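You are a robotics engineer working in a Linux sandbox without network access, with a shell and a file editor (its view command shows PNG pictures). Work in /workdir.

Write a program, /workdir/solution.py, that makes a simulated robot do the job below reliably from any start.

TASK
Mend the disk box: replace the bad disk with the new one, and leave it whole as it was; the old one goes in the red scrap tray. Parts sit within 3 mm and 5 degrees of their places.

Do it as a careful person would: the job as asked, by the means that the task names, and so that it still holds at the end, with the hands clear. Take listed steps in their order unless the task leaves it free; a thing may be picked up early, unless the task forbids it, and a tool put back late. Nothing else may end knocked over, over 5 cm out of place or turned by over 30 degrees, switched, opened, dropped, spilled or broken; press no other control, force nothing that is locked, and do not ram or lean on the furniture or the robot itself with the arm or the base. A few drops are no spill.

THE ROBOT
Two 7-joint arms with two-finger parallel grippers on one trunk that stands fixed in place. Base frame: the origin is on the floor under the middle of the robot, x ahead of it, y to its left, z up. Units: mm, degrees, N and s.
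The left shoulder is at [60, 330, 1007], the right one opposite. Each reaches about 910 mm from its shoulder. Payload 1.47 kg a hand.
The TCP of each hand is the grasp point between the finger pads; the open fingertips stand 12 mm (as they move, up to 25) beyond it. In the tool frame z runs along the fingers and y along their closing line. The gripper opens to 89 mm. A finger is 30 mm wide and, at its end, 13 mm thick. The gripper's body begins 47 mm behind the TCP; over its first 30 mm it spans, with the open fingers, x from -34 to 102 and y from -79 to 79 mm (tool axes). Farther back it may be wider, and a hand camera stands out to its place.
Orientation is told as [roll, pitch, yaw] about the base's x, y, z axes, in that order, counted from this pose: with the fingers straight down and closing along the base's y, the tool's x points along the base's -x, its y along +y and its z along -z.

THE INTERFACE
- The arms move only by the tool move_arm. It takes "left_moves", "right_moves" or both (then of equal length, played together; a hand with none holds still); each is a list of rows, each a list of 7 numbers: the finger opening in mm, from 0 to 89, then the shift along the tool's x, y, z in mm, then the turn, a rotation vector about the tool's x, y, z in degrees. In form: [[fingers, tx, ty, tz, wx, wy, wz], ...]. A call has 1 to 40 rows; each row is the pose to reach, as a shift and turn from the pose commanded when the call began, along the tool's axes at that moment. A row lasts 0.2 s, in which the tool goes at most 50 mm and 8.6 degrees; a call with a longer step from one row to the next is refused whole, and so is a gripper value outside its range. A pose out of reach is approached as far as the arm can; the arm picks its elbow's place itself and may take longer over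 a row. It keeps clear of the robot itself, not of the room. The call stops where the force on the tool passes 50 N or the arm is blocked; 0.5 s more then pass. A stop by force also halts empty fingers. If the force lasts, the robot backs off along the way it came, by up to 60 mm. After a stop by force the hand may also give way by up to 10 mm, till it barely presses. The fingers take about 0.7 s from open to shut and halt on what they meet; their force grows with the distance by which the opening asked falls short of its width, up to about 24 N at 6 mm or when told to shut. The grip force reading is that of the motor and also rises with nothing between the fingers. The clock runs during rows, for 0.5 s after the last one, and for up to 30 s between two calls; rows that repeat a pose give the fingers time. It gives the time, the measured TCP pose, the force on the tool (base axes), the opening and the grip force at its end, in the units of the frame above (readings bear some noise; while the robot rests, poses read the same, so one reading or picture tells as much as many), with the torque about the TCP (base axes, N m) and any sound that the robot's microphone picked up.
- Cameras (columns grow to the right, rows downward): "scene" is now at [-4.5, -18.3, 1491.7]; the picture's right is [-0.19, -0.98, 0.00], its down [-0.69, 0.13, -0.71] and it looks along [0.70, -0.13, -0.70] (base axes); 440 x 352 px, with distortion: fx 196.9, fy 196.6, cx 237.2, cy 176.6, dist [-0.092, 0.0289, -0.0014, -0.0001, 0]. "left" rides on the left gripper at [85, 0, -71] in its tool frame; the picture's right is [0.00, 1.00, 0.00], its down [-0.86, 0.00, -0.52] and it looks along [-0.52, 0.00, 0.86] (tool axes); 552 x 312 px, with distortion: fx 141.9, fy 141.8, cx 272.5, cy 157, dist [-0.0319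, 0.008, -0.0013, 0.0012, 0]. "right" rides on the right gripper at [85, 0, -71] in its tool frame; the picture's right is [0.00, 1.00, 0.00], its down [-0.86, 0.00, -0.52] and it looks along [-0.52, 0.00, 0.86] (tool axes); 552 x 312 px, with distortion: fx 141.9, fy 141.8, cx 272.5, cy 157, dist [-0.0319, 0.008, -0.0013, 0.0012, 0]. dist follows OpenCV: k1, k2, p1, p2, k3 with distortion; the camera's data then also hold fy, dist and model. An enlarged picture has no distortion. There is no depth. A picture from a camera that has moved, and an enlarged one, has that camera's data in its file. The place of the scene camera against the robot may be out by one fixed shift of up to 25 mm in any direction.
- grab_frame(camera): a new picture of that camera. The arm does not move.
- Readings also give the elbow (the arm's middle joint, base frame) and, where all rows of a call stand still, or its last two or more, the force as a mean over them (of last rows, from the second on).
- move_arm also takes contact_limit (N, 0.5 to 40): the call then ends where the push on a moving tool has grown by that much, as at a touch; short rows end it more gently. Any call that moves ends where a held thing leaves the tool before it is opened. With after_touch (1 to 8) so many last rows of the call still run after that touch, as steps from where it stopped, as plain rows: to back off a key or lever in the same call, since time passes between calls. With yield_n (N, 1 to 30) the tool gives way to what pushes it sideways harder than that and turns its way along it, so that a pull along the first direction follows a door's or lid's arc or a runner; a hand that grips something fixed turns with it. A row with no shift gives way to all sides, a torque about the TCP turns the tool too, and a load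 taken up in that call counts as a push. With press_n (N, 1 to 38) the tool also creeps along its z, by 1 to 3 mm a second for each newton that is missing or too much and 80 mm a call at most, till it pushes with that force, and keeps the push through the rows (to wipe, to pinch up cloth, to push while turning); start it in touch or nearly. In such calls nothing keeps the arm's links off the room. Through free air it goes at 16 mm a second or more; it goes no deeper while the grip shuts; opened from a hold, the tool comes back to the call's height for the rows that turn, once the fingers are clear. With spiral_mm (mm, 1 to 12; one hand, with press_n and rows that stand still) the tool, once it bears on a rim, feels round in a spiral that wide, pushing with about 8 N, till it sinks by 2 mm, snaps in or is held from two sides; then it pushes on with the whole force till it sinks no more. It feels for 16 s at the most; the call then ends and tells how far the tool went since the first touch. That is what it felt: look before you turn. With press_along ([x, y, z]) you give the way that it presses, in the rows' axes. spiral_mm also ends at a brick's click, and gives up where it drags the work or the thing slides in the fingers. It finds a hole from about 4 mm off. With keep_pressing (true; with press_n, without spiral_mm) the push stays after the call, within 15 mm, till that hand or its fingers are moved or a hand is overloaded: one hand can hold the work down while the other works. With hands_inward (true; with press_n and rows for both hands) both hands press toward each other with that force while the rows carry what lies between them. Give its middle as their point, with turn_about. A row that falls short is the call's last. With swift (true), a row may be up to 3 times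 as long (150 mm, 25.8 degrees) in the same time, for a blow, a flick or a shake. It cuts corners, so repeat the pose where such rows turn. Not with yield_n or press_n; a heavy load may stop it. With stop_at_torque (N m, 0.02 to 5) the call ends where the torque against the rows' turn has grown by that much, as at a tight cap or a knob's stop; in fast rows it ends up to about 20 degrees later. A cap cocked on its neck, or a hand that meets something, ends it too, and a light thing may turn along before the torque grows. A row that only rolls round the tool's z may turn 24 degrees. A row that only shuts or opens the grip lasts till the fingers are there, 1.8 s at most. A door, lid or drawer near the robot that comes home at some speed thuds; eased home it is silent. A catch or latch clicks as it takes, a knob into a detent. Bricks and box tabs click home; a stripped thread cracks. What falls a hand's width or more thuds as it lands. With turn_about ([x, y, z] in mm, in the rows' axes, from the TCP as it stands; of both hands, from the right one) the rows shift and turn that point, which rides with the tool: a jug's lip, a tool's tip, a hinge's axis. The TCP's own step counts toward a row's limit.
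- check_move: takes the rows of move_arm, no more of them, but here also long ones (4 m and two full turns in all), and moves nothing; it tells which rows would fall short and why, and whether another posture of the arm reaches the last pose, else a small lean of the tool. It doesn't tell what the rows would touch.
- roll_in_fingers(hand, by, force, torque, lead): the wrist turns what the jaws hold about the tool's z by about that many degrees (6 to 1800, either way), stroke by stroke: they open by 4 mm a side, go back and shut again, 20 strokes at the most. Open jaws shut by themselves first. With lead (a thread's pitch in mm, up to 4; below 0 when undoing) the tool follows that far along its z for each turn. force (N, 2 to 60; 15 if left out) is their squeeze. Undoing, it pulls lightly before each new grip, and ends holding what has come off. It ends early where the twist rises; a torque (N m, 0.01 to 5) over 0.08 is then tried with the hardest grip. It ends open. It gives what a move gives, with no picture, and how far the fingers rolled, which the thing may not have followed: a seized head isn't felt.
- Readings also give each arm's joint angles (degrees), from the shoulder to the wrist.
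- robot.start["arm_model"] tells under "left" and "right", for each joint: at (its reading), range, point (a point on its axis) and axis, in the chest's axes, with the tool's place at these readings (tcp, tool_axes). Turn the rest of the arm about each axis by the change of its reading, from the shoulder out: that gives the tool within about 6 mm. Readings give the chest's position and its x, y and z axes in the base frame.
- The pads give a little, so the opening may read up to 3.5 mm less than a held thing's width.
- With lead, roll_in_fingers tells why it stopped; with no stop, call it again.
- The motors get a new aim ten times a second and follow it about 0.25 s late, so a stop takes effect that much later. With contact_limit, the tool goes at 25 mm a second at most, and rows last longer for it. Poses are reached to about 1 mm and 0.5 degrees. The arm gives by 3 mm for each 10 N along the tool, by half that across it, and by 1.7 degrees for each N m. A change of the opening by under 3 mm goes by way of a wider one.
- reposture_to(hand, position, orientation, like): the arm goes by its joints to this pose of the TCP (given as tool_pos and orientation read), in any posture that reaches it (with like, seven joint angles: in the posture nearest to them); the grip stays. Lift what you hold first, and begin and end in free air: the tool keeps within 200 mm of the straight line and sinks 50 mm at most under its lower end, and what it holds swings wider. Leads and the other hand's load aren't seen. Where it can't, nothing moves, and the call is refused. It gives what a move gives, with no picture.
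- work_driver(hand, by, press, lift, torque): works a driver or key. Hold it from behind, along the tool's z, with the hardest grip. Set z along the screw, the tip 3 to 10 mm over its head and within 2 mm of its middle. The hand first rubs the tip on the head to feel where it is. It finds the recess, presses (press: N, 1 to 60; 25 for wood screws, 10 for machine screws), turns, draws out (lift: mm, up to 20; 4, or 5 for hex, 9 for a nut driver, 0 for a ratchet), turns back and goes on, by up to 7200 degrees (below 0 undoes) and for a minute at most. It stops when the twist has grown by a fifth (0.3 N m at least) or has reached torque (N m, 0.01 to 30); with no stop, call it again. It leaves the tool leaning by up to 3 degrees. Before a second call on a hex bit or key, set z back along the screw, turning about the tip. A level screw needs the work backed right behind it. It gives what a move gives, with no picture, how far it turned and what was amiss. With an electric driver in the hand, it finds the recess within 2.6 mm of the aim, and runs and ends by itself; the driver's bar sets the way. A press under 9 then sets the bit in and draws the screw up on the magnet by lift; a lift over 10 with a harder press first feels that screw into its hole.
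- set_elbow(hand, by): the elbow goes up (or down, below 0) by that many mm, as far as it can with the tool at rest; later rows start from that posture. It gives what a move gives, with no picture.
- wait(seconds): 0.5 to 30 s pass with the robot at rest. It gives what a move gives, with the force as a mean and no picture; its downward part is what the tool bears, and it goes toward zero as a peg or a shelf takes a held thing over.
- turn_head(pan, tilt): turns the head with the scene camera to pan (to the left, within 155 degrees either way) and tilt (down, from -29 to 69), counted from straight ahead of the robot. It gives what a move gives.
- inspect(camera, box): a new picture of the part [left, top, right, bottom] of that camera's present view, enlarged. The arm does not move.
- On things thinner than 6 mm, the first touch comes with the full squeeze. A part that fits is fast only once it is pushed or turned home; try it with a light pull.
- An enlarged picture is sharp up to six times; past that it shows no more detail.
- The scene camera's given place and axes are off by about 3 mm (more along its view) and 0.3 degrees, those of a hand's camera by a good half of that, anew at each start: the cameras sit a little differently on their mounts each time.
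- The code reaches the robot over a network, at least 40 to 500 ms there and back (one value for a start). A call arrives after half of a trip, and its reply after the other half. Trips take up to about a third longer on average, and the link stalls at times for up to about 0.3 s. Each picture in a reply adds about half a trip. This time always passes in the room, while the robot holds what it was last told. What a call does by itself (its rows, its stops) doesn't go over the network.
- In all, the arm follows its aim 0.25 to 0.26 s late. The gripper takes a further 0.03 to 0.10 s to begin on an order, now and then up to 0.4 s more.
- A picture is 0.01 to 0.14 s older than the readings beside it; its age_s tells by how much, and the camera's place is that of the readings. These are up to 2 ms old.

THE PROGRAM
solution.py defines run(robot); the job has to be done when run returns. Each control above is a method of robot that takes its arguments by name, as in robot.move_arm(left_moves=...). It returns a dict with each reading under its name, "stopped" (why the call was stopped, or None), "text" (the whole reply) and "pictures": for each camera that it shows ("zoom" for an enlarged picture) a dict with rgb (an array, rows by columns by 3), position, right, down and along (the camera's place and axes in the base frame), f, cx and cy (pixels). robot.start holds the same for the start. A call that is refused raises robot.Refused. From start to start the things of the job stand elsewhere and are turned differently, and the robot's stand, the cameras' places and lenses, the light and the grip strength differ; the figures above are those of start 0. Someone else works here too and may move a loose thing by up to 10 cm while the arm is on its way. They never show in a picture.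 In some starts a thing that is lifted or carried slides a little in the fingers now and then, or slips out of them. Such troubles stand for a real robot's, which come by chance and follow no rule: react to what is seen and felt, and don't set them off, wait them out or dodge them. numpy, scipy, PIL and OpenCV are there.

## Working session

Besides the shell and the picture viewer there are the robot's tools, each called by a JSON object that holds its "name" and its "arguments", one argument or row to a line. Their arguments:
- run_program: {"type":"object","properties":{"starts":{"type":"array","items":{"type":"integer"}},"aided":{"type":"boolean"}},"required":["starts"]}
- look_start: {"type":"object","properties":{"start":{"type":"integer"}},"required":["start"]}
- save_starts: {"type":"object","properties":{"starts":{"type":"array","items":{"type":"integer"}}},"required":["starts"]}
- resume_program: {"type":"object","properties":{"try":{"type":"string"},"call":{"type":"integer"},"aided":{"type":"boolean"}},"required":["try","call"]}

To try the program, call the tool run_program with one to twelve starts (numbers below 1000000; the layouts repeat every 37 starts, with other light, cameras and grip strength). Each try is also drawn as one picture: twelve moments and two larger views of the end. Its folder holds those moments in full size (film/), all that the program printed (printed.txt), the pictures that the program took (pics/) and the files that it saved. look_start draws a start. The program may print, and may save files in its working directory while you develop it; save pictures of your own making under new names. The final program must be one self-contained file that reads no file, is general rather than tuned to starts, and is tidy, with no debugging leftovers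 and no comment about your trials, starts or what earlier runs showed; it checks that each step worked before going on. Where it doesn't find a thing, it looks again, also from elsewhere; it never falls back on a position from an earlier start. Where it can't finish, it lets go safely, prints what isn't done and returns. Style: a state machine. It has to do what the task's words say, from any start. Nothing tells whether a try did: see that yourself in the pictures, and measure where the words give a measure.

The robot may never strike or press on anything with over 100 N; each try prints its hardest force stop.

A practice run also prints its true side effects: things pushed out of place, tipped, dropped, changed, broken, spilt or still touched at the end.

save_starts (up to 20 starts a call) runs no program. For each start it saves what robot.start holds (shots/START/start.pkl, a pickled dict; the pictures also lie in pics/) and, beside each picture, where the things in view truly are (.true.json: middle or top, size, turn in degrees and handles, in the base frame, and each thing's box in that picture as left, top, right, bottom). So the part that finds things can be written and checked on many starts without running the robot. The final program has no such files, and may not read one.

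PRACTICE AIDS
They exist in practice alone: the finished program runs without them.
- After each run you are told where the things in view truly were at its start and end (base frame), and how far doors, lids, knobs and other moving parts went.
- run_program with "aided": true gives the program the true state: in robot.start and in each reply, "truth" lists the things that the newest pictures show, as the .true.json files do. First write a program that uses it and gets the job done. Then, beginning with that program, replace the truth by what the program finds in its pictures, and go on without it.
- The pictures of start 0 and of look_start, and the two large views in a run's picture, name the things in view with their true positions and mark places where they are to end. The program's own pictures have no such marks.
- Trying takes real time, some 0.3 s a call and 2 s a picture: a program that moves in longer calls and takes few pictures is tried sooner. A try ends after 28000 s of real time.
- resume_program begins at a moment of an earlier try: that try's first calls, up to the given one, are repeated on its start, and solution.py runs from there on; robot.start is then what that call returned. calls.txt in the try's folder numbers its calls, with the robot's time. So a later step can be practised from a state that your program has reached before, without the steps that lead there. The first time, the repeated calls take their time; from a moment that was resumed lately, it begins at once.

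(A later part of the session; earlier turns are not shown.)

```bash
cd /workdir/dev; sed -n 1,290p p6_job.py
```

```text
# ---------------------------------------------------------------- the job

# delivery is the state that brings the part to its goal, and done tells whether it is there.
Step = namedtuple('Step', 'words part delivery done')

FIRST_LOOKOUTS = [tool_pose((540, -240, 1150), 0, 15), tool_pose((480, -420, 1150), -20, 15),
                  tool_pose((520, -60, 1150), -30, 15)]
# These are in the box's frame.
LOOKOUTS = [tool_pose((-140, -40, 410), 0, 15), tool_pose((-50, -250, 380), 0, 15), tool_pose((-110, 130, 380), 0, 15)]
OVER_BOX = [tool_pose((-10, 0, 235), 0, 10), tool_pose((-10, 0, 235), -90)]
WORK_SPACE = [(-190, -200, 0), (-190, 200, 0), (130, -200, 150), (130, 200, 150)]
TRIES = 9


class Job:
    """The state machine: each state is a method that does one thing, checks it and names the next state."""

    def __init__(self, robot):
        self.robot, self.arm, self.scene = robot, Arm(robot), Scene()
        self.camera = Camera(robot, self.arm)
        scene = self.scene
        self.steps = [Step('take off the lid', scene.lid, 'set_aside', scene.on_bench),
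                      Step('take off the clamp bar', scene.bar, 'set_aside', scene.on_bench),
                      Step('put the bad disk in the scrap tray', scene.bad, 'scrap', scene.in_tray),
                      Step('fit the new disk', scene.new, 'fit', scene.fitted),
                      Step('put the clamp bar back', scene.bar, 'fit', scene.fitted),
                      Step('put the lid back', scene.lid, 'fit', scene.fitted)]
        # The present move: how the part is held, where it goes, by which state, and how high its foot passes.
        self.grip = self.goal = self.delivery = self.level = None
        self.holding, self.tries = False, 0

    @property
    def part(self):
        return self.steps[0].part

    def run(self):
        state = 'clear_view'
        while self.steps and self.tries < TRIES:
            note('== state', state, self.part.name)  # dev
            try:
                state = getattr(self, state)()
            except (Trouble, self.robot.Refused) as trouble:
                print(f'Trouble in trying to {self.steps[0].words}: {trouble}.')
                note('TROUBLE', trouble)  # dev
                self.tries += 3 if isinstance(trouble, Stuck) else 1
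                self.make_safe(trouble)
                state = 'find_box' if self.scene.furniture is None else 'unwind'
        if self.scene.box is not None:
            with suppress(Trouble, self.robot.Refused):
                self.overview()
        if self.steps:
            print('Not done: ' + ', '.join(step.words for step in self.steps) + '.')
        else:
            print('The disk box is mended.')

    # ------------------------------------------------------------ states that look

    def clear_view(self):
        """Parks the left hand beside the work."""
        way = to_six(inverse(pose_of(self.robot.start, 'left')) @ tool_pose((380, 380, 1130), -20))
        count = int(max(np.linalg.norm(way[:3]) / 35, np.linalg.norm(way[3:]) / 6)) + 1
        self.robot.move_arm(left_moves=[[89.0, *(way * (row + 1) / count).tolist()] for row in range(count)])
        return 'find_box'

    def find_box(self):
        for lookout in FIRST_LOOKOUTS:
            self.arm.reposture(lookout)
            views = [self.camera.wide()]
            found = search(CLOSED_BOX, views, shift(z=750), range(-40, 41, 10), range(-90, 91, 15),
                           lambda point: 350 < point[0] < 950 and -750 < point[1] < 300)
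            for guess, _ in found[:3]:
                pose, quality = fit(CLOSED_BOX, guess, views, (10, 10, 20, 0, 0, 5), 8)
                if quality > 0.5:
                    self.scene.box = pose
                    return 'measure_box'
        raise Stuck('the disk box was not found')

    def measure_box(self):
        """Measures the box and the camera's mount together, from three sides, and takes the lid for white."""
        scene, camera, views = self.scene, self.camera, []
        pose = scene.box
        for station in (tool_pose((-110, 0, 290), 0, 25), tool_pose((-20, 0, 280), -10), tool_pose((-10, 0, 250), -90)):
            self.arm.glide(within_reach(scene.box @ station))
            views.append(camera.zoom(apply(pose, CLOSED_BOX.corners())))
            if len(views) == 1:
                pose = narrow(CLOSED_BOX, pose, views, 8, 3).pose
                pose = fit(CLOSED_BOX, pose, views, (10, 10, 20, 0, 0, 5), 4).pose
        for reach in (4, 2):
            pose, quality = fit(CLOSED_BOX, pose, views, (5, 5, 5, 0, 0, 2), reach, mount_freedom=[2] * 3 + [0.2] * 3)
        note('box', to_six(pose), quality, 'mount', to_six(views[0].mount))  # dev
        if quality < 0.6:
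            raise Trouble('the disk box could not be measured')
        plate = views[1].project(apply(pose, [(x, y, LID_SEAT) for x in (-45, -30) for y in range(-40, 41, 5)]))
        white = np.median(View.sample(views[1].rgb, plate[None])[0], axis=0) * camera.white
        scene.box, camera.mount, camera.white = pose, views[0].mount, white / white.mean()
        scene.lid.pose, scene.bar.pose = scene.seat(scene.lid), scene.seat(scene.bar)
        return 'look_round'

    def look_round(self):
        """Finds the tray, the new disk in its holder, and the bench's edges."""
        scene = self.scene
        view = self.overview()
        self.find_tray(view)
        self.find(scene.new)
        scene.holder = raised(level(scene.new.pose), -DISK_IN_HOLDER)
        scene.map_mat(view)
        return 'plan'

    def read_labels(self):
        """Tells the bad disk by its red labels."""
        scene = self.scene
        seats = [shift(0, slot, DISK_SEAT) for slot in SLOTS]
        labels = np.concatenate([key + grid(6, 2) for key in GOOD_DISK.keys])
        for station in OVER_BOX:
            self.travel(scene.box @ station)
            self.track_box(2)
            view = self.camera.zoom(apply(scene.box, OPEN_BOX.corners()))
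            red = [np.mean(view.read('red', apply(scene.box @ seat, labels)) > 0.4) for seat in seats]
            note('red', red)  # dev
            if max(red) > 0.3 and min(red) < 0.1:
                scene.bad.seat = scene.new.seat = seats[np.argmax(red)]
                scene.bad.pose = scene.seat(scene.bad)
                return 'plan'
        raise Stuck('the bad disk could not be told from the good one')

    def locate(self):
        """Looks for a part that is not where it was, after a look at whether the box itself has moved."""
        scene = self.scene
        self.overview()
        with suppress(Trouble):
            if self.track_box(8):
                self.travel(scene.box @ raised(OVER_BOX[0], 45))
                self.track_box(0)
        self.find(self.part)
        return 'plan'

    def check(self):
        self.confirm(8)
        return 'plan' if self.grip is self.part.usual else 'unwind'

    def unwind(self):
        """Gets the arm out of a cramped posture that a trouble or an unusual grasp has left it in."""
        if self.arm.cramped():
            self.overview()
        return 'plan'

    # ------------------------------------------------------------ states that choose

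    def plan(self):
        """Chooses what the present step needs next."""
        step, part, scene = self.steps[0], self.part, self.scene
        if part.seat is None:
            return 'read_labels'
        if part.pose is None:
            return 'locate'
        if step.done(part):
            self.steps.pop(0)
            self.tries = 0
            return 'plan'
        self.grip, self.delivery, self.goal = part.usual, step.delivery, scene.seat(part)
        if step.delivery == 'set_aside':
            self.goal = self.free_place()
        if step.delivery == 'scrap':
            self.find_tray(self.overview())
            self.goal = scene.tray @ shift(55, 0, TRAY_FLOOR + DISK_HEIGHT) @ turn(Z, -90)
        note('room', scene.room(part, part.pose, part.usual), 'goal', to_six(inverse(scene.box) @ self.goal))  # dev
        square = tilt(part.pose) < 6 and abs(heading(part.pose) - heading(scene.box)) < 12
        if square or part not in scene.disks:
            handy = tilt(part.pose) < 35 and scene.room(part, part.pose, part.usual) > -3
        else:
            handy = self.workable(part.usual, self.goal)
        return 'grasp' if handy else 'plan_rescue'

    def plan_rescue(self):
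        """Chooses a move by which a part that lies askew is stood up on the mat, or comes nearer to that."""
        part, scene = self.part, self.scene
        scene.map_mat(self.overview(LOOKOUTS[1]))
        for self.grip, self.goal in scene.ways_up(part):
            if self.workable(self.grip, self.goal):
                note('grip', to_six(self.grip.tool @ DOWN), 'goal', to_six(inverse(scene.box) @ self.goal))  # dev
                self.delivery, self.tries = 'set_aside', self.tries + 1
                return 'grasp'
        part.pose = None
        raise Stuck(f'the {part.name} lies where the fingers cannot take it')

    def free_place(self):
        part, scene = self.part, self.scene
        scene.map_mat(self.overview())
        for place in scene.free_places(part, part.lies[0], [part.usual]):
            return place
        raise Stuck(f'there is no room on the mat for the {part.name}')

    def workable(self, grasp, goal):
        """Whether the part can be taken by a grasp and brought to a goal."""
        part, scene = self.part, self.scene
        if not (scene.takes(part, part.pose, grasp) and scene.takes(part, goal, grasp)):
            return False
        foot = scene.passage(part, grasp, part.pose, goal)
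        way = [pose @ grasp.tool for pose in (part.pose, part.over(part.pose, foot), part.over(goal, foot), goal)]
        return max(map(overreach, way)) < -3 and self.arm.reaches(way)

    # ------------------------------------------------------------ states that move a part

    def grasp(self):
        part, grip, arm = self.part, self.grip, self.arm
        self.travel(part.pose @ grip.tool @ shift(z=-grip.depth - 7), grip.opening)
        self.confirm(8)
        tool = part.pose @ grip.tool
        arm.glide(tool @ shift(z=-grip.depth))
        arm.feel(tool, 5)
        reached = gap(arm.pose, tool)[0] < 3.5
        self.confirm(4)
        if not reached:
            raise Trouble(f'the fingers could not be brought round the {part.name}')
        arm.settle(part.pose @ grip.tool)
        arm.fingers(0)
        if abs(arm.width - grip.width) > 3:
            raise Trouble(f'the fingers did not close on the {part.name}')
        self.holding, part.fast, part.hold = True, False, inverse(arm.pose) @ part.pose
        part.hold[1, 3], part.taken_from = inverse(grip.tool)[1, 3], part.pose
        return 'press_home' if self.delivery == 'fit' and self.scene.seated(part) else 'lift'

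    def lift(self):
        """Draws the part out of whatever holds it, up to where it has a free way to its goal."""
        part, arm = self.part, self.arm
        if arm.feel(raised(arm.aim, 14), 25, 3):
            raise Trouble(f'the {part.name} does not come free')
        self.rise(self.goal)
        if self.feel_hold() > self.grip.slack:
            raise Trouble(f'the {part.name} has slid down in the fingers')
        return self.delivery

    def set_aside(self):
        part = self.part
        for pose in (part.over(self.goal, self.level), raised(self.goal, 20)):
            self.carry(pose)
            self.feel_hold()
        if self.lower(self.goal, 20, -8) is None:
            raise Trouble(f'the {part.name} did not touch the bench')
        self.release()
        part.pose = self.goal
        return 'check'

    def scrap(self):
        """Stands the disk's foot in the tray, leans the disk over and lets it slide off the fingers."""
        part, arm, scene = self.part, self.arm, self.scene
        foot = shift(z=-DISK_HEIGHT)

        def leaning(x, z, lean):
            return scene.tray @ shift(x, 0, z) @ turn(Z, -90) @ turn(X, lean) @ inverse(part.hold @ foot)

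        start, end = arm.aim @ part.hold @ foot, part.over(self.goal, self.level) @ foot
        arm.glide(lambda share: blend(start, end, share) @ turn(X, 50 * share) @ inverse(part.hold @ foot))
        self.find_tray(self.camera.wide())
        arm.glide(leaning(72, 66, 55))
        self.feel_hold()
        arm.glide(leaning(74, TRAY_FLOOR + 20, 55), 60)
        if not arm.feel(leaning(74, TRAY_FLOOR, 55), 2.5, 1.5):
            raise Trouble(f'the {part.name} did not touch the floor of the tray')
        self.holding, part.pose = False, None
        for opening in (35, 55, 72, 89):
            arm.fingers(opening)
        arm.glide(shift(*30 * (arm.aim @ part.hold)[:3, 2]) @ arm.aim, 40)
        arm.glide(raised(arm.aim, 140))
        self.find_tray(self.overview())
        lying = scene.tray @ shift(-DISK_HEIGHT / 2, 0, TRAY_FLOOR + 10) @ turn(Z, -90) @ turn(X, 90)
        part.pose = self.survey(part, [lying])
        return 'plan'

    def fit(self):
        """Brings the part over its seat and lowers it in. If it slides in ahead of the fingers, it is taken anew."""
        part, arm = self.part, self.arm
        if self.track_box(2):
            self.rise(self.scene.seat(part))
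        seat = self.scene.seat(part)
        depth = (part.over(seat, self.level) - seat)[2, 3]
        self.carry(self.lifted(seat, depth))
        self.feel_hold()
        left = self.lower(seat, depth, 11, 7)
        slid = self.feel_hold()
        if left is None or gap(arm.pose @ part.hold, seat)[0] < 11 and slid < 12:
            return 'press_home'
        if left > 30:
            raise Trouble(f'the {part.name} is blocked on its way in')
        self.release()
        part.pose = seat
        return 'check'

    def press_home(self):
        """Pushes the part into its catch. If no snap is heard, a light pull must show that it is fast."""
```

```bash
cd /workdir/dev; sed -n 290,560p p6_job.py
```

```text
        """Pushes the part into its catch. If no snap is heard, a light pull must show that it is fast."""
        part, arm = self.part, self.arm
        seat = self.scene.seat(part)
        arm.heard = ''
        left = (arm.pose @ part.hold)[2, 3] - seat[2, 3]
        arm.settle(raised(seat, left) @ inverse(part.hold))
        arm.feel(raised(seat, -3) @ inverse(part.hold), 8, 1.2)
        arm.push(32, 20, lambda: arm.force[2] > (8 if arm.snapped else 26))
        held = arm.snapped
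        note('pushed', part.name, to_six(inverse(seat) @ arm.pose @ part.hold), arm.heard)  # dev
        arm.heard = ''
        if not held:
            loose = arm.pose[2, 3] + 2.5
            arm.push(-part.weight - 6, 30, lambda: arm.force[2] < -part.weight - 1.8 or arm.pose[2, 3] > loose)
            held = arm.pose[2, 3] < loose
            note('pulled', held)  # dev
        arm.push(0, 10, lambda: np.linalg.norm(arm.force) < 6)
        self.release()
        part.pose, part.fast = seat, held and 'pop' not in arm.heard
        self.confirm(8)
        if not self.scene.fitted(part):
            raise Trouble(f'the {part.name} is not fast in its place')
        return 'plan'

    # ------------------------------------------------------------ looking

    def overview(self, lookout=LOOKOUTS[0]):
        """A wide view from high up, where the arm also gets back into an easy posture."""
        arm, target = self.arm, within_reach(self.scene.box @ lookout)
        with suppress(Short):
            self.travel(target, 89)
        for _ in range(3):
            if arm.cramped() and arm.pose[2, 3] > target[2, 3] - 50:
                with suppress(self.robot.Refused):
                    arm.reposture(target)
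        return self.camera.wide()

    def hand_screens(self):
        """What the hand and its load hide."""
        tool = self.arm.pose
        load = [(self.part.shape, tool @ self.part.hold)] if self.holding else []
        return [(gripper(self.arm.width, 2), tool)] + load

    def track_box(self, tolerance):
        """Checks where the box stands; tells whether it has moved by more than the tolerance."""
        scene, camera = self.scene, self.camera
        resting = [part for part in scene.parts if part.pose is not None and not (self.holding and part is self.part)]
        screens = self.hand_screens() + [(part.shape, part.pose) for part in resting]
        shapes = [scene.open_box()] + ([CLOSED_BOX] if scene.lid.pose is None else [])
        for afar, shape in product((False, True), shapes):
            pose = narrow(shape, scene.box, [camera.wide()], 120, 15, screens).pose if afar else scene.box
            views = [camera.zoom(apply(pose, shape.corners()))]
            pose = narrow(shape, pose, views, 8, 3, screens).pose if afar else pose
            pose, quality = fit(shape, pose, views, (3, 3, 0, 0, 0, 2), 3, screens)
            note('track box', afar, to_six(inverse(scene.box) @ pose), quality)  # dev
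            if quality > 0.45:
                moved = not near(pose, scene.box, tolerance, 0.6 * tolerance)
                if moved:
                    scene.move_box(pose)
                return moved
        raise Trouble('the disk box is not where it was')

    def find_tray(self, view):
        scene = self.scene
        measure = partial(fit, TRAY, views=[view], freedom=(10, 10, 0, 0, 0, 5), reach=8,
                          screens=self.hand_screens() + [(BODY, scene.box)])
        pose, quality = NO_FIT if scene.tray is None else measure(scene.tray)
        if quality < 0.35:
            for guess, _ in search(TRAY, [view], scene.box, range(-90, 90, 15), [0], scene.near_box)[:1]:
                pose, quality = measure(guess)
        if quality < 0.3:
            raise Trouble('the scrap tray was not found')
        note('tray', to_six(inverse(scene.box) @ pose), quality)  # dev
        scene.tray = shift(*pose[:3, 3]) @ turn(Z, wrap(heading(pose), 180))

    def find(self, part):
        """Searches the bench for a part, and takes a close look at what may be it."""
        for guesses in self.sightings(part):
            part.pose = self.survey(part, guesses)
            if part.pose is not None:
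                return
        raise Stuck(f'the {part.name} was not found')

    def sightings(self, part):
        """Lists of poses that a part seems to have, from one lookout after another, by its lies or by its labels.

        Last come the places where it may have fallen out of the fingers.
        """
        scene, wide, enlarged = self.scene, [], []
        rises = [0, DISK_IN_HOLDER - DISK_HEIGHT]
        if part.seat is not None:
            rises += [part.seat[2, 3] - part.height + lift for lift in (0, 20, 40)]
        for lookout in LOOKOUTS:
            wide.insert(0, self.overview(lookout))
            enlarged.append(self.camera.zoom(apply(scene.box, WORK_SPACE)))
            keep(part.name, 'search', wide[0], None, self)  # dev
            keep(part.name, 'bench', enlarged[-1], None, self)  # dev
            found = [search(part.shape, wide, scene.box @ lie, range(-90, 90, 15), rises, scene.near_box)
                     for lie in part.lies]
            found = best_first(fits[0] for fits in found if fits)
            note('search', part.name, [(to_six(inverse(scene.box) @ p), q) for p, q in found[:2] if q])  # dev
            if found and found[0].quality > 0.22:
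                yield [pose for pose, quality in found if quality > 0.15]
            pose, quality = recognise(part.whole, enlarged, [], partial(scene.could_rest, part), scene.things(part))
            note('recognise', None if pose is None else to_six(inverse(scene.box) @ pose), quality)  # dev
            if quality > 0.3:
                yield [pose]
        if part.taken_from is not None:
            yield from ([part.taken_from], [scene.seat(part)])

    def survey(self, part, guesses):
        """The pose of a part that is about at the first of the guesses, from close looks from two sides, or None."""
        scene, screens = self.scene, self.scene.things(part)
        for _ in range(2):
            corners, views = apply(guesses[0], part.whole.corners()), []
            height = max(corners[:, 2].max() + 90, heights(screens).max() + 70)
            for side in (-70, 70):
                with suppress(Short):
                    self.travel(tool_pose((*corners[:, :2].mean(axis=0) + (35, side), height), -8, 15), 89)
                views.append(self.camera.zoom(corners, 22))
                keep(part.name, 'survey', views[-1], guesses[0], self)  # dev
            guesses = guesses + [narrow(part.whole, guess, views, 15, 10, screens).pose for guess in guesses]
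            pose, quality = recognise(part.whole, views, guesses, partial(scene.could_rest, part), screens)
            note('survey', part.name, None if pose is None else to_six(inverse(scene.box) @ pose), quality)  # dev
            if quality < 0.5:
                return None
            if abs(apply(pose, part.whole.corners()).mean(axis=0) - corners.mean(axis=0)).max() < 15:
                break
            guesses = [pose]
        if part in scene.disks:
            return fit(part.whole, right_way_round(part.whole, pose, views, screens), views, [4] * 6, 2, screens).pose
        rest = scene.settled(part, pose)
        rested = fit(part.whole, rest, views, (4, 4, 0, 0, 0, 4), 3, screens, shift(*rest[:3, 3]))
        note('rested', to_six(inverse(scene.box) @ rested.pose), rested.quality)  # dev
        return rested.pose if near(rest, pose, 12, 15) and rested.quality > quality - 0.12 else pose

    def confirm(self, tolerance):
        """Measures the part under the hand anew, and checks that it is where it was thought to be."""
        part, shape, scene, screens = self.part, self.grip.shape, self.scene, self.hand_screens()
        guess = part.pose
        views = [self.camera.zoom(apply(guess, shape.marks()), 22)]
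        if self.grip is part.usual:
            pose = narrow(shape, guess, views, 9, 6, screens).pose
            pose, quality = fit(shape, pose, views, (5, 5, 3, 2, 2, 4), 3, screens)
            flat = fit(shape, level(raised(pose, (guess - pose)[2, 3])), views, (5, 5, 0, 0, 0, 4), 3, screens)
            note('measure', part.name, to_six(inverse(scene.box) @ pose), quality, to_six(inverse(scene.box) @ flat.pose), flat.quality)  # dev
            if flat.quality > quality - 0.12 + 0.03 * tilt(pose):
                pose, quality = flat
        else:
            pose, quality = fit(shape, guess, views, (0.5, 2, 0.5, 0.5, 0.3, 0.5), 2.5, screens, guess @ self.grip.tool)
            note('measure edge-on', part.name, to_six(inverse(scene.box) @ pose), quality)  # dev
        keep(part.name, 'measure', views[0], pose, self)  # dev
        part.pose = pose if quality > 0.5 else None
        if scene.seated(part, 2.5, 2.5):
            part.pose = scene.seat(part)
        if part.pose is None or not near(pose, guess, tolerance, 6):
            raise Trouble(f'the {part.name} is not where it was')

    def feel_hold(self):
        """Measures how the held part lies in the fingers, and tells how far it has slid between them."""
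        part, shape, tool, screens = self.part, self.grip.shape, self.arm.pose, self.hand_screens()[:1]
        views = [self.camera.zoom(apply(tool @ part.hold, shape.marks()), 22)]
        best = fit(shape, tool @ part.hold, views, (1, 0.3, 1, 0.3, 0.7, 0.3), 1.5, screens, tool)
        first = best.quality  # dev
        for drop in (4, 10, 16, 22):
            slid = fit(shape, raised(tool @ part.hold, -drop), views, (4, 0.3, 4, 0.3, 4, 0.3), 5, screens, tool)
            best = slid if slid.quality > best.quality + 0.03 else best
        note('hold', part.name, to_six(inverse(tool) @ best.pose @ self.grip.tool), best.quality, first)  # dev
        keep(part.name, 'hold', views[0], best.pose, self)  # dev
        if best.quality > 0.45:
            part.hold = inverse(tool) @ best.pose
        return np.linalg.norm((part.hold @ self.grip.tool)[:3, 3])

    # ------------------------------------------------------------ handling

    def travel(self, target, opening=None):
        """Brings the empty hand to a pose, or as near as it reaches, over whatever stands on the bench."""
        arm, scene = self.arm, self.scene
        hang = max(tool[2, 3] - heights(hands([tool], 40)).min() for tool in (arm.aim, target))
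        height = max(heights(scene.things()).max() + 18, scene.box[2, 3] + 207) + hang
        far = np.linalg.norm((target - arm.aim)[:2, 3]) > 30 or gap(arm.aim, target)[1] > 15
        if far and arm.aim[2, 3] < height - 8:
            arm.glide(within_reach(raised(arm.aim, height - arm.aim[2, 3])))
        arm.opening = float(opening or arm.opening)
        if far and target[2, 3] < height - 8:
            arm.glide(within_reach(raised(target, height - target[2, 3])), 220)
        arm.glide(within_reach(target), 220)

    def lifted(self, pose, lift):
        """The part's pose at a lift over another. A far lid leans toward the robot as it rises, to stay in reach."""
        part = self.part
        far = part is self.scene.lid and overreach(raised(pose @ self.grip.tool, 66)) > -25
        lean = 6 * np.clip((lift - 12) / 45, 0, 1) if far else 0
        foot = apply(pose, (0, 0, -part.height))
        return shift(*foot + lift * Z) @ turn(Y, -lean) @ shift(*-foot) @ pose

    def rise(self, goal):
        """Takes the held part straight up to where it has a free way to a goal."""
        part, arm = self.part, self.arm
        start = arm.aim @ part.hold
        self.level = self.scene.passage(part, self.grip, level(start) if tilt(start) < 7 else start, goal)
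        lift = (part.over(start, self.level) - start)[2, 3]
        note('level', self.level - self.scene.box[2, 3], lift)  # dev
        arm.glide(lambda share: self.lifted(start, lift * share) @ inverse(part.hold), 90)

    def carry(self, pose):
        self.arm.glide(pose @ inverse(self.part.hold))

    def lower(self, goal, start, end, limit=4):
        """Lowers the held part toward a goal, from one lift to another; gives the lift at which it bears, or None."""
        arm = self.arm

        def tool(lift):
            return self.lifted(goal, lift) @ inverse(self.part.hold)

        arm.glide(tool(start))
        arm.settle(tool(start))
        free, lift, step = arm.force[2], start, min(3.0, (start - end) / 20)
        while lift > end + 1:
            if arm.follow([tool(lift) for lift in [*np.arange(lift - step, end, -step), end]], contact_limit=limit):
                break
            before, lift = lift, start - (tool(start) - arm.pose)[2, 3]
            note('lower stop', lift, arm.force[2] - free)  # dev
            if arm.force[2] > free + limit or lift > before - 1.5:
                return lift
        return None

    def release(self):
        arm = self.arm
        arm.fingers(max(self.grip.opening, arm.opening))
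        self.holding = False
        arm.glide(within_reach(arm.aim @ shift(z=-self.grip.depth - 7)), 80)

    def put_back(self):
        part = self.part
        if np.linalg.norm((self.arm.aim @ part.hold - part.pose)[:2, 3]) > 15:
            self.rise(part.pose)
            self.carry(self.lifted(part.pose, (part.over(part.pose, self.level) - part.pose)[2, 3]))
        self.feel_hold()
        self.lower(part.pose, max((self.arm.aim @ part.hold - part.pose)[2, 3], 0), -8)

    def make_safe(self, trouble):
        """Puts a held part back where it came from, or else down where it is, and takes the hand up and clear."""
        arm, scene = self.arm, self.scene
        for set_down in (self.put_back, lambda: arm.feel(raised(arm.aim, -250), 4)):
            try:
                if self.holding and not isinstance(trouble, Dropped):
                    set_down()
                break
            except (Trouble, self.robot.Refused) as further:
                trouble = further
        if self.holding:
            self.holding, self.part.pose = False, None
        if self.grip is not None and arm.aim[2, 3] < scene.box[2, 3] + 320:
            with suppress(Trouble, self.robot.Refused):
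                self.release()
            with suppress(Trouble, self.robot.Refused):
                arm.glide(within_reach(raised(arm.aim, max(scene.box[2, 3] + 320 - arm.aim[2, 3], 0))), 100)


def run(robot):
    robot = spy(robot)  # dev
    job = _state['job'] = Job(robot)  # dev
    return job.run()  # dev
    Job(robot).run()
```

```bash
cd /workdir/dev; cat p3_models.py; cat p9_dev.py; cat x_bar.py; cat x_drop.py
```

```text
# ---------------------------------------------------------------- the parts

# The box's frame lies on the bench under its middle, with x from its front to its back. The frames of lid,
# bar and disks lie in the middle of their top faces, with the box's axes when they are in their seats.
LID_HEIGHT, BAR_HEIGHT, DISK_HEIGHT = 59.0, 47.6, 147.0
LID_SEAT, BAR_SEAT, DISK_SEAT, DISK_IN_HOLDER = 177.6, 172.8, 159.4, 152.0
TRAY_FLOOR, BENCH_RIM = 4.0, 18.0
SLOTS = (24.0, -24.0)
DISK_BODY = Block((0, 0, -DISK_HEIGHT / 2), (102, 20, DISK_HEIGHT))
DISK_BOARD = Block((0, 8.9, -117), (90, 0, 50), 'board')


def disk_top(colour):
    """A disk, told by the two labels on its top."""
    labels = [Block((x, 0, 0), (30.2, 16.1, 0), colour) for x in (-31, 31)]
    return Shape([DISK_BODY] + labels, colour, [label.middle for label in labels])


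def whole_disk(colour):
    """A disk, told by its outline, its circuit board and all of its labels."""
    body = Block((0, 0, -73.9), (101.3, 17.8, 146.8), 'any')
    type_plate = Block((0, -8.9, -91), (80.6, 0, 86), 'any')
    stickers = [Block((0, y, -18.1), (45.3, 0, 24.7), colour) for y in (-10.3, 10.3)]
    return Shape([body, DISK_BOARD, type_plate] + stickers + disk_top(colour).blocks[1:])


def right_way_round(disk, pose, views, screens):
    """Of a disk's pose and its twin, turned half round, the one that puts the circuit board where it shows.

    Where it shows in neither, it is on the left, as in the holder and in the box.
    """
    points = DISK_BOARD.middle + grid(20, 4, 2 * X, Z)

    def shown(pose, view):
        green = view.read('board', apply(pose, points[disk.seen(pose, view, points, screens)]))
        return np.sum(green - 0.05) * abs(unit(view.eye - apply(pose, DISK_BOARD.middle)) @ pose[:3, 1])

    return max(pose, pose @ turn(Z, 180), key=lambda pose: sum(shown(pose, view) for view in views) + pose[1, 1])


def gripper(width, padding=0.0):
    """The gripper and the wrist in the tool's frame."""
    tip = 25 - 13 * (width / 89) ** 2
    blocks = [Block((0, 0, -97), (72, 164, 100)), Block((-39, 0, -130), (78, 80, 60)),
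              Block((0, 0, -220), (100, 100, 150))]
    for side in (-1, 1):
        blocks += [Block((0, side * (width / 2 + 6.5), tip - 35), (30, 13, 70)),
                   Block((0, side * (width / 2 + 22), tip - 57), (36, 36, 36))]
    return Shape([block._replace(size=np.add(block.size, 2 * padding)) for block in blocks])


def hands(tools, width):
    """The gripper and its camera at each of the tool poses, as (shape, pose) pairs."""
    shape = Shape(gripper(width).blocks + [Block((70, 0, -76), (68, 90, 58))])
    return [(shape, tool) for tool in tools]


LID = Shape([Block((0, 0, 8.8), (17.4, 59.2, 15.6), 'dark', 2.75), Block((0, 0, 0), (127.4, 116.1, 0), 'pale'),
             Block((0, 0, -LID_HEIGHT / 2), (127.4, 116.1, LID_HEIGHT))], 'dark', [(0, 0, 10)])
BAR = Shape([Block((0, 0, -5.65), (21.8, 103.9, 11.3), 'orange', 1.9)]
            + [Block((0, y, 19 - BAR_HEIGHT), (11, 11, 38), 'orange') for y in (-46.7, 46.7)],
            'orange', [(0, 0, -6)], 35)
GOOD_DISK = disk_top('white')
BODY = Shape([Block((0, 0, 59.5), (127, 116, 119)), Block((-65.15, 0, 64.55), (0, 99.2, 94.1), 'dark')])
CLOSED_BOX = Shape(BODY.blocks + LID.placed(z=LID_SEAT), 'dark', [(0, 0, LID_SEAT + 10)])
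OPEN_BOX = Shape(BODY.blocks + [Block((0, 0, 122.35), (119.5, 108.2, 5.7), 'dark')]
                 + [Block((0, y, 128.5), (6, 6, 7)) for y in (-46.7, 46.7)])
HOLDER = Shape([Block((0, 0, 2.5), (122, 54, 5)), Block((0, 0, 22.5), (114, 32, 45))])
TRAY = Shape([Block((0, 0, 20), (177, 127, 40), 'tray')], 'tray', [(0, 0, 20)], 70)
TRAY_WALLS = Shape([Block((x, 0, 20), (3, 130, 40)) for x in (-88.5, 88.5)]
                   + [Block((0, y, 20), (180, 3, 40)) for y in (-63.5, 63.5)])
# The bench's frame lies at its front right corner, the placard's at its foot, from where it leans back.
BENCH = Shape([Block((400, 700, -30), (800, 1400, 60))])
PLACARD, PLACARD_LEAN = Shape([Block((15, 700, 150), (30, 1400, 300))]), 25




# ---- development logging
import pickle, time
np.set_printoptions(suppress=True, precision=1, linewidth=400)
_log = []
_kept = []
_state = {'n': 0, 'truth': None, 'box': None}


def _fmt(a):
    if isinstance(a, (float, np.floating)): return '%.2f' % a
    if isinstance(a, (list, tuple)): return '(' + ', '.join(_fmt(x) for x in a) + ')'
    return str(a)


def note(*a):
    with open('log.txt', 'a') as f: f.write('    ' + ' '.join(_fmt(x) for x in a) + '\n')


def keep(name, kind, view, pose, job):
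    _kept.append(dict(n=_state['n'], name=name, kind=kind, pose=pose, tool=job.arm.pose, width=job.arm.width, mount=view.mount,
                      white=job.camera.white, box=job.scene.box, truth=_state['truth'], pic=view.picture if kind in ('search', 'survey', 'bench') or (job.grip is not None and job.grip is not job.part.usual) else None,
                      scene={k: v for k, v in vars(job.scene).items() if isinstance(v, np.ndarray)}, poses=[p.pose for p in job.scene.parts], seat=job.scene.bad.seat, grip=None if job.grip is None else job.grip.tool, given=view.given))
    pickle.dump(_kept, open('kept.pkl', 'wb'))


class spy:
    def __init__(s, robot):
        s._r = robot; s.start = robot.start; s.Refused = robot.Refused; s._seen = {}

    def __getattr__(s, name):
        f = getattr(s._r, name)
        def call(**kw):
            try:
                r = _hook(s, name, f, kw)
            except s.Refused as e:
                note('REFUSED', name, e); raise
            _state['n'] += 1
            line = '%3d t%.0f %s' % (_state['n'], r.get('time_s', 0), name)
            if name in ('move_arm', 'reposture_to', 'wait', 'set_elbow'):
                extra = [l for l in r['text'].split('\n') if l and not l.startswith(('left_', 'right_', 'chest', 'head', 'time_s', 'right joints', 'left joints'))]
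                line += ' n%d %s %s %s F%s w%.1f j%s %s' % (len(kw.get('right_moves', [])), 'cl%g' % kw['contact_limit'] if 'contact_limit' in kw else '', r['right_tool_pos'], r['right_orientation'], r['right_wrist_force'], r['right_width'], [int(j) for j in r['right_joint angles']], ' | '.join(e[:110] for e in extra))
            else:
                line += ' '.join(l for l in r['text'].split('\n') if l.startswith('heard'))
            if r.get('truth'):
                _state['truth'] = r['truth']
                for t in r['truth']:
                    if 'centre' in t and 'foot_top_z' in t and 'plug' not in t['name']:
                        v = (t['centre'], t['yaw'], t['tilt'])
                        if s._seen.get(t['name']) != v:
                            line += '\n        TRUE %s %s yaw %s tilt %s' % (t['name'], *v)
                        s._seen[t['name']] = v
            with open('log.txt', 'a') as fh: fh.write(line + '\n')
            return r
        return call


_drops = {}      # steps left -> (sideways distance, height above the start) at which the fingers open


def _hook(s, name, f, kw):
    job = _state.get('job')
    if name == 'move_arm' and job and job.steps and job.holding and len(job.steps) in _drops and 'right_moves' in kw and job.part.pose is not None:
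        side, up = _drops[len(job.steps)][:2]
        for i, row in enumerate(kw['right_moves']):
            way = (job.arm.aim @ from_six(np.array(row[1:])) @ job.part.hold - job.part.pose)[:3, 3]
            hit = np.hypot(*way[:2]) >= side and way[2] >= up
            if len(_drops[len(job.steps)]) > 2:      # by the length of the way gone
                _state['gone'] = _state.get('gone', 0) + np.linalg.norm(way - _state.get('way', 0))
                _state['way'] = way
                hit = _state['gone'] >= _drops[len(job.steps)][2]
            if hit:
                _state['gone'] = _state['way'] = 0
                del _drops[len(job.steps)]
                rows = [list(r) for r in kw['right_moves'][:i + 2]]
                for r in rows[i:]: r[0] = job.grip.width + 7.0
                f(right_moves=rows)
                r = f(right_moves=[[0.0] + [0.0] * 6] * 3)
                note('FORCED DROP', job.part.name, way)
                r['stopped'] = 'the held thing left the tool'
                return r
    return f(**kw)


def _rng(robot):
    return np.random.default_rng(int(np.asarray(robot.start['pictures']['scene']['rgb']).astype(np.int64).sum()))


def _rng(robot):
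    return np.random.default_rng(int(np.asarray(robot.start['pictures']['scene']['rgb']).astype(np.int64).sum()))


class Topple(Job):
    """Topples the parked bar twice, and lets the job put it back."""
    count = 0

    def plan(self):
        scene, arm, rng = self.scene, self.arm, self.rng
        if len(self.steps) == 4:
            self.steps = self.steps[2:3]
        part = self.part
        if len(self.steps) == 1 and part.pose is not None and scene.on_bench(part) and self.count < 2 and scene.room(part, part.pose, part.usual) > 0:
            self.count += 1
            self.tries = 0
            self.grip, self.delivery = part.usual, 'set_aside'
            self.grasp()
            arm.glide(raised(arm.aim, 170))
            pose = scene.box @ shift(rng.uniform(-150, -130), rng.uniform(-15, 25), 47.6 + rng.uniform(15, 90)) @ turn(Z, rng.uniform(-15, 15)) @ turn(Y, -rng.uniform(5, 25))
            if rng.random() < 0.5: pose = scene.box @ shift(-150, 0, 47.6 + rng.uniform(60, 130)) @ turn(Y, -rng.uniform(0, 6))
            self.carry(pose)
            arm.fingers(45)
            note('FORCED DROP', '[0]')
            self.holding, part.pose = False, None
            arm.glide(raised(arm.aim, 100))
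        return Job.plan(self)


def run(robot):
    robot = spy(robot)
    job = _state['job'] = Topple(robot)
    job.rng = _rng(robot)
    job.run()


class DropJob(Job):
    """Drops the new disk over the holder until it rests askew, then lets the job go on."""
    count, crowd = 0, True

    def plan(self):
        scene = self.scene
        if self.part is scene.new and scene.new.pose is not None:
            if near(scene.new.pose, raised(scene.holder, DISK_IN_HOLDER), 5, 3):
                self.count += 1
                if self.count <= 4:
                    _drops[len(self.steps)] = (0, self.rng.uniform(70, 138))
                self.tries = 0
        state = Job.plan(self)
        if state == 'grasp' and len(self.steps) == 2 and self.crowd:
            self.crowd = False
            scene.bar.grasps = scene.bar.grasps[1:][::int(self.rng.choice([1, -1]))]
            return 'plan_rescue'
        if len(self.steps) == 1: raise SystemExit
        return state


def run(robot):
    robot = spy(robot)
    job = _state['job'] = DropJob(robot)
    job.rng = _rng(robot)
    job.crowd = job.rng.random() < 0.5
    try:
        job.run()
    except SystemExit:
        print('all but the lid')
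```

```bash
cd /workdir/dev; cat off.py; cat ed.py; cat lb.sh; cat lg.sh; ls /workdir; ls /workdir/tries 2>/dev/null | tail -8
```

```text
import sys,glob,pickle,os
import numpy as np
src=''.join(open(f).read() for f in sorted(glob.glob('/workdir/dev/p[1-8]_*.py')))
src=''.join(l for l in src.splitlines(True) if not l.rstrip().endswith('# dev') or 'self.picture' in l)
exec(compile(src,'sol','exec'))
np.set_printoptions(suppress=True,precision=1,linewidth=300)
def scene_of(run,i=-1):
    K=pickle.load(open('/workdir/runs/%s/kept.pkl'%run,'rb'))
    k=K[i]; s=Scene()
    for n,v in k['scene'].items(): setattr(s,n,v)
    for p,q in zip(s.parts,k['poses']): p.pose=q
    s.bad.seat=s.new.seat=k['seat']
    w=[x for x in K if x['kind']=='search']
    s.map_mat(View(w[0]['pic'],k['mount'],k['white']))
    s.map_mat(View(w[-1]['pic'],k['mount'],k['white']))
    return s,K
def sub(f,a,b):
    f='/workdir/dev/'+f
    s=open(f).read(); assert s.count(a)==1,(f,a,s.count(a)); open(f,'w').write(s.replace(a,b))
#!/bin/bash
# rescue notes with truth of the bar
awk '/FORCED DROP/{f=1} f' runs/$1/log.txt | grep -E "TRUE orange|grip |TROUBLE|ways up|FORCED|hold |lower stop|edge-on|out of reach|was stopped|rested|stopped in" | awk '/TRUE/{t=$0; next} /FORCED|grip |TROUBLE|edge-on|rested/{if(t)print t; t=""} {print}' | sed 's/  */ /g; s/\[ /[/g; s/ \]/]/g; s/clamp bar //; s/orange //; s/right hand out of reach, approached as far as the arm can/OOR/; s/\.\([] ]\)/\1/g' | cut -c1-${2:-170}
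#!/bin/bash
# notes only
grep -vE "^ *[0-9]+ t[0-9]+ (move_arm|inspect|grab_frame|reposture)|TRUE" runs/$1/log.txt | sed 's/  */ /g; s/\[ /[/g; s/ \]/]/g; s/== state/==/' | cut -c1-${2:-150}
dev
pics
runs
shots
solution.py
start0
```

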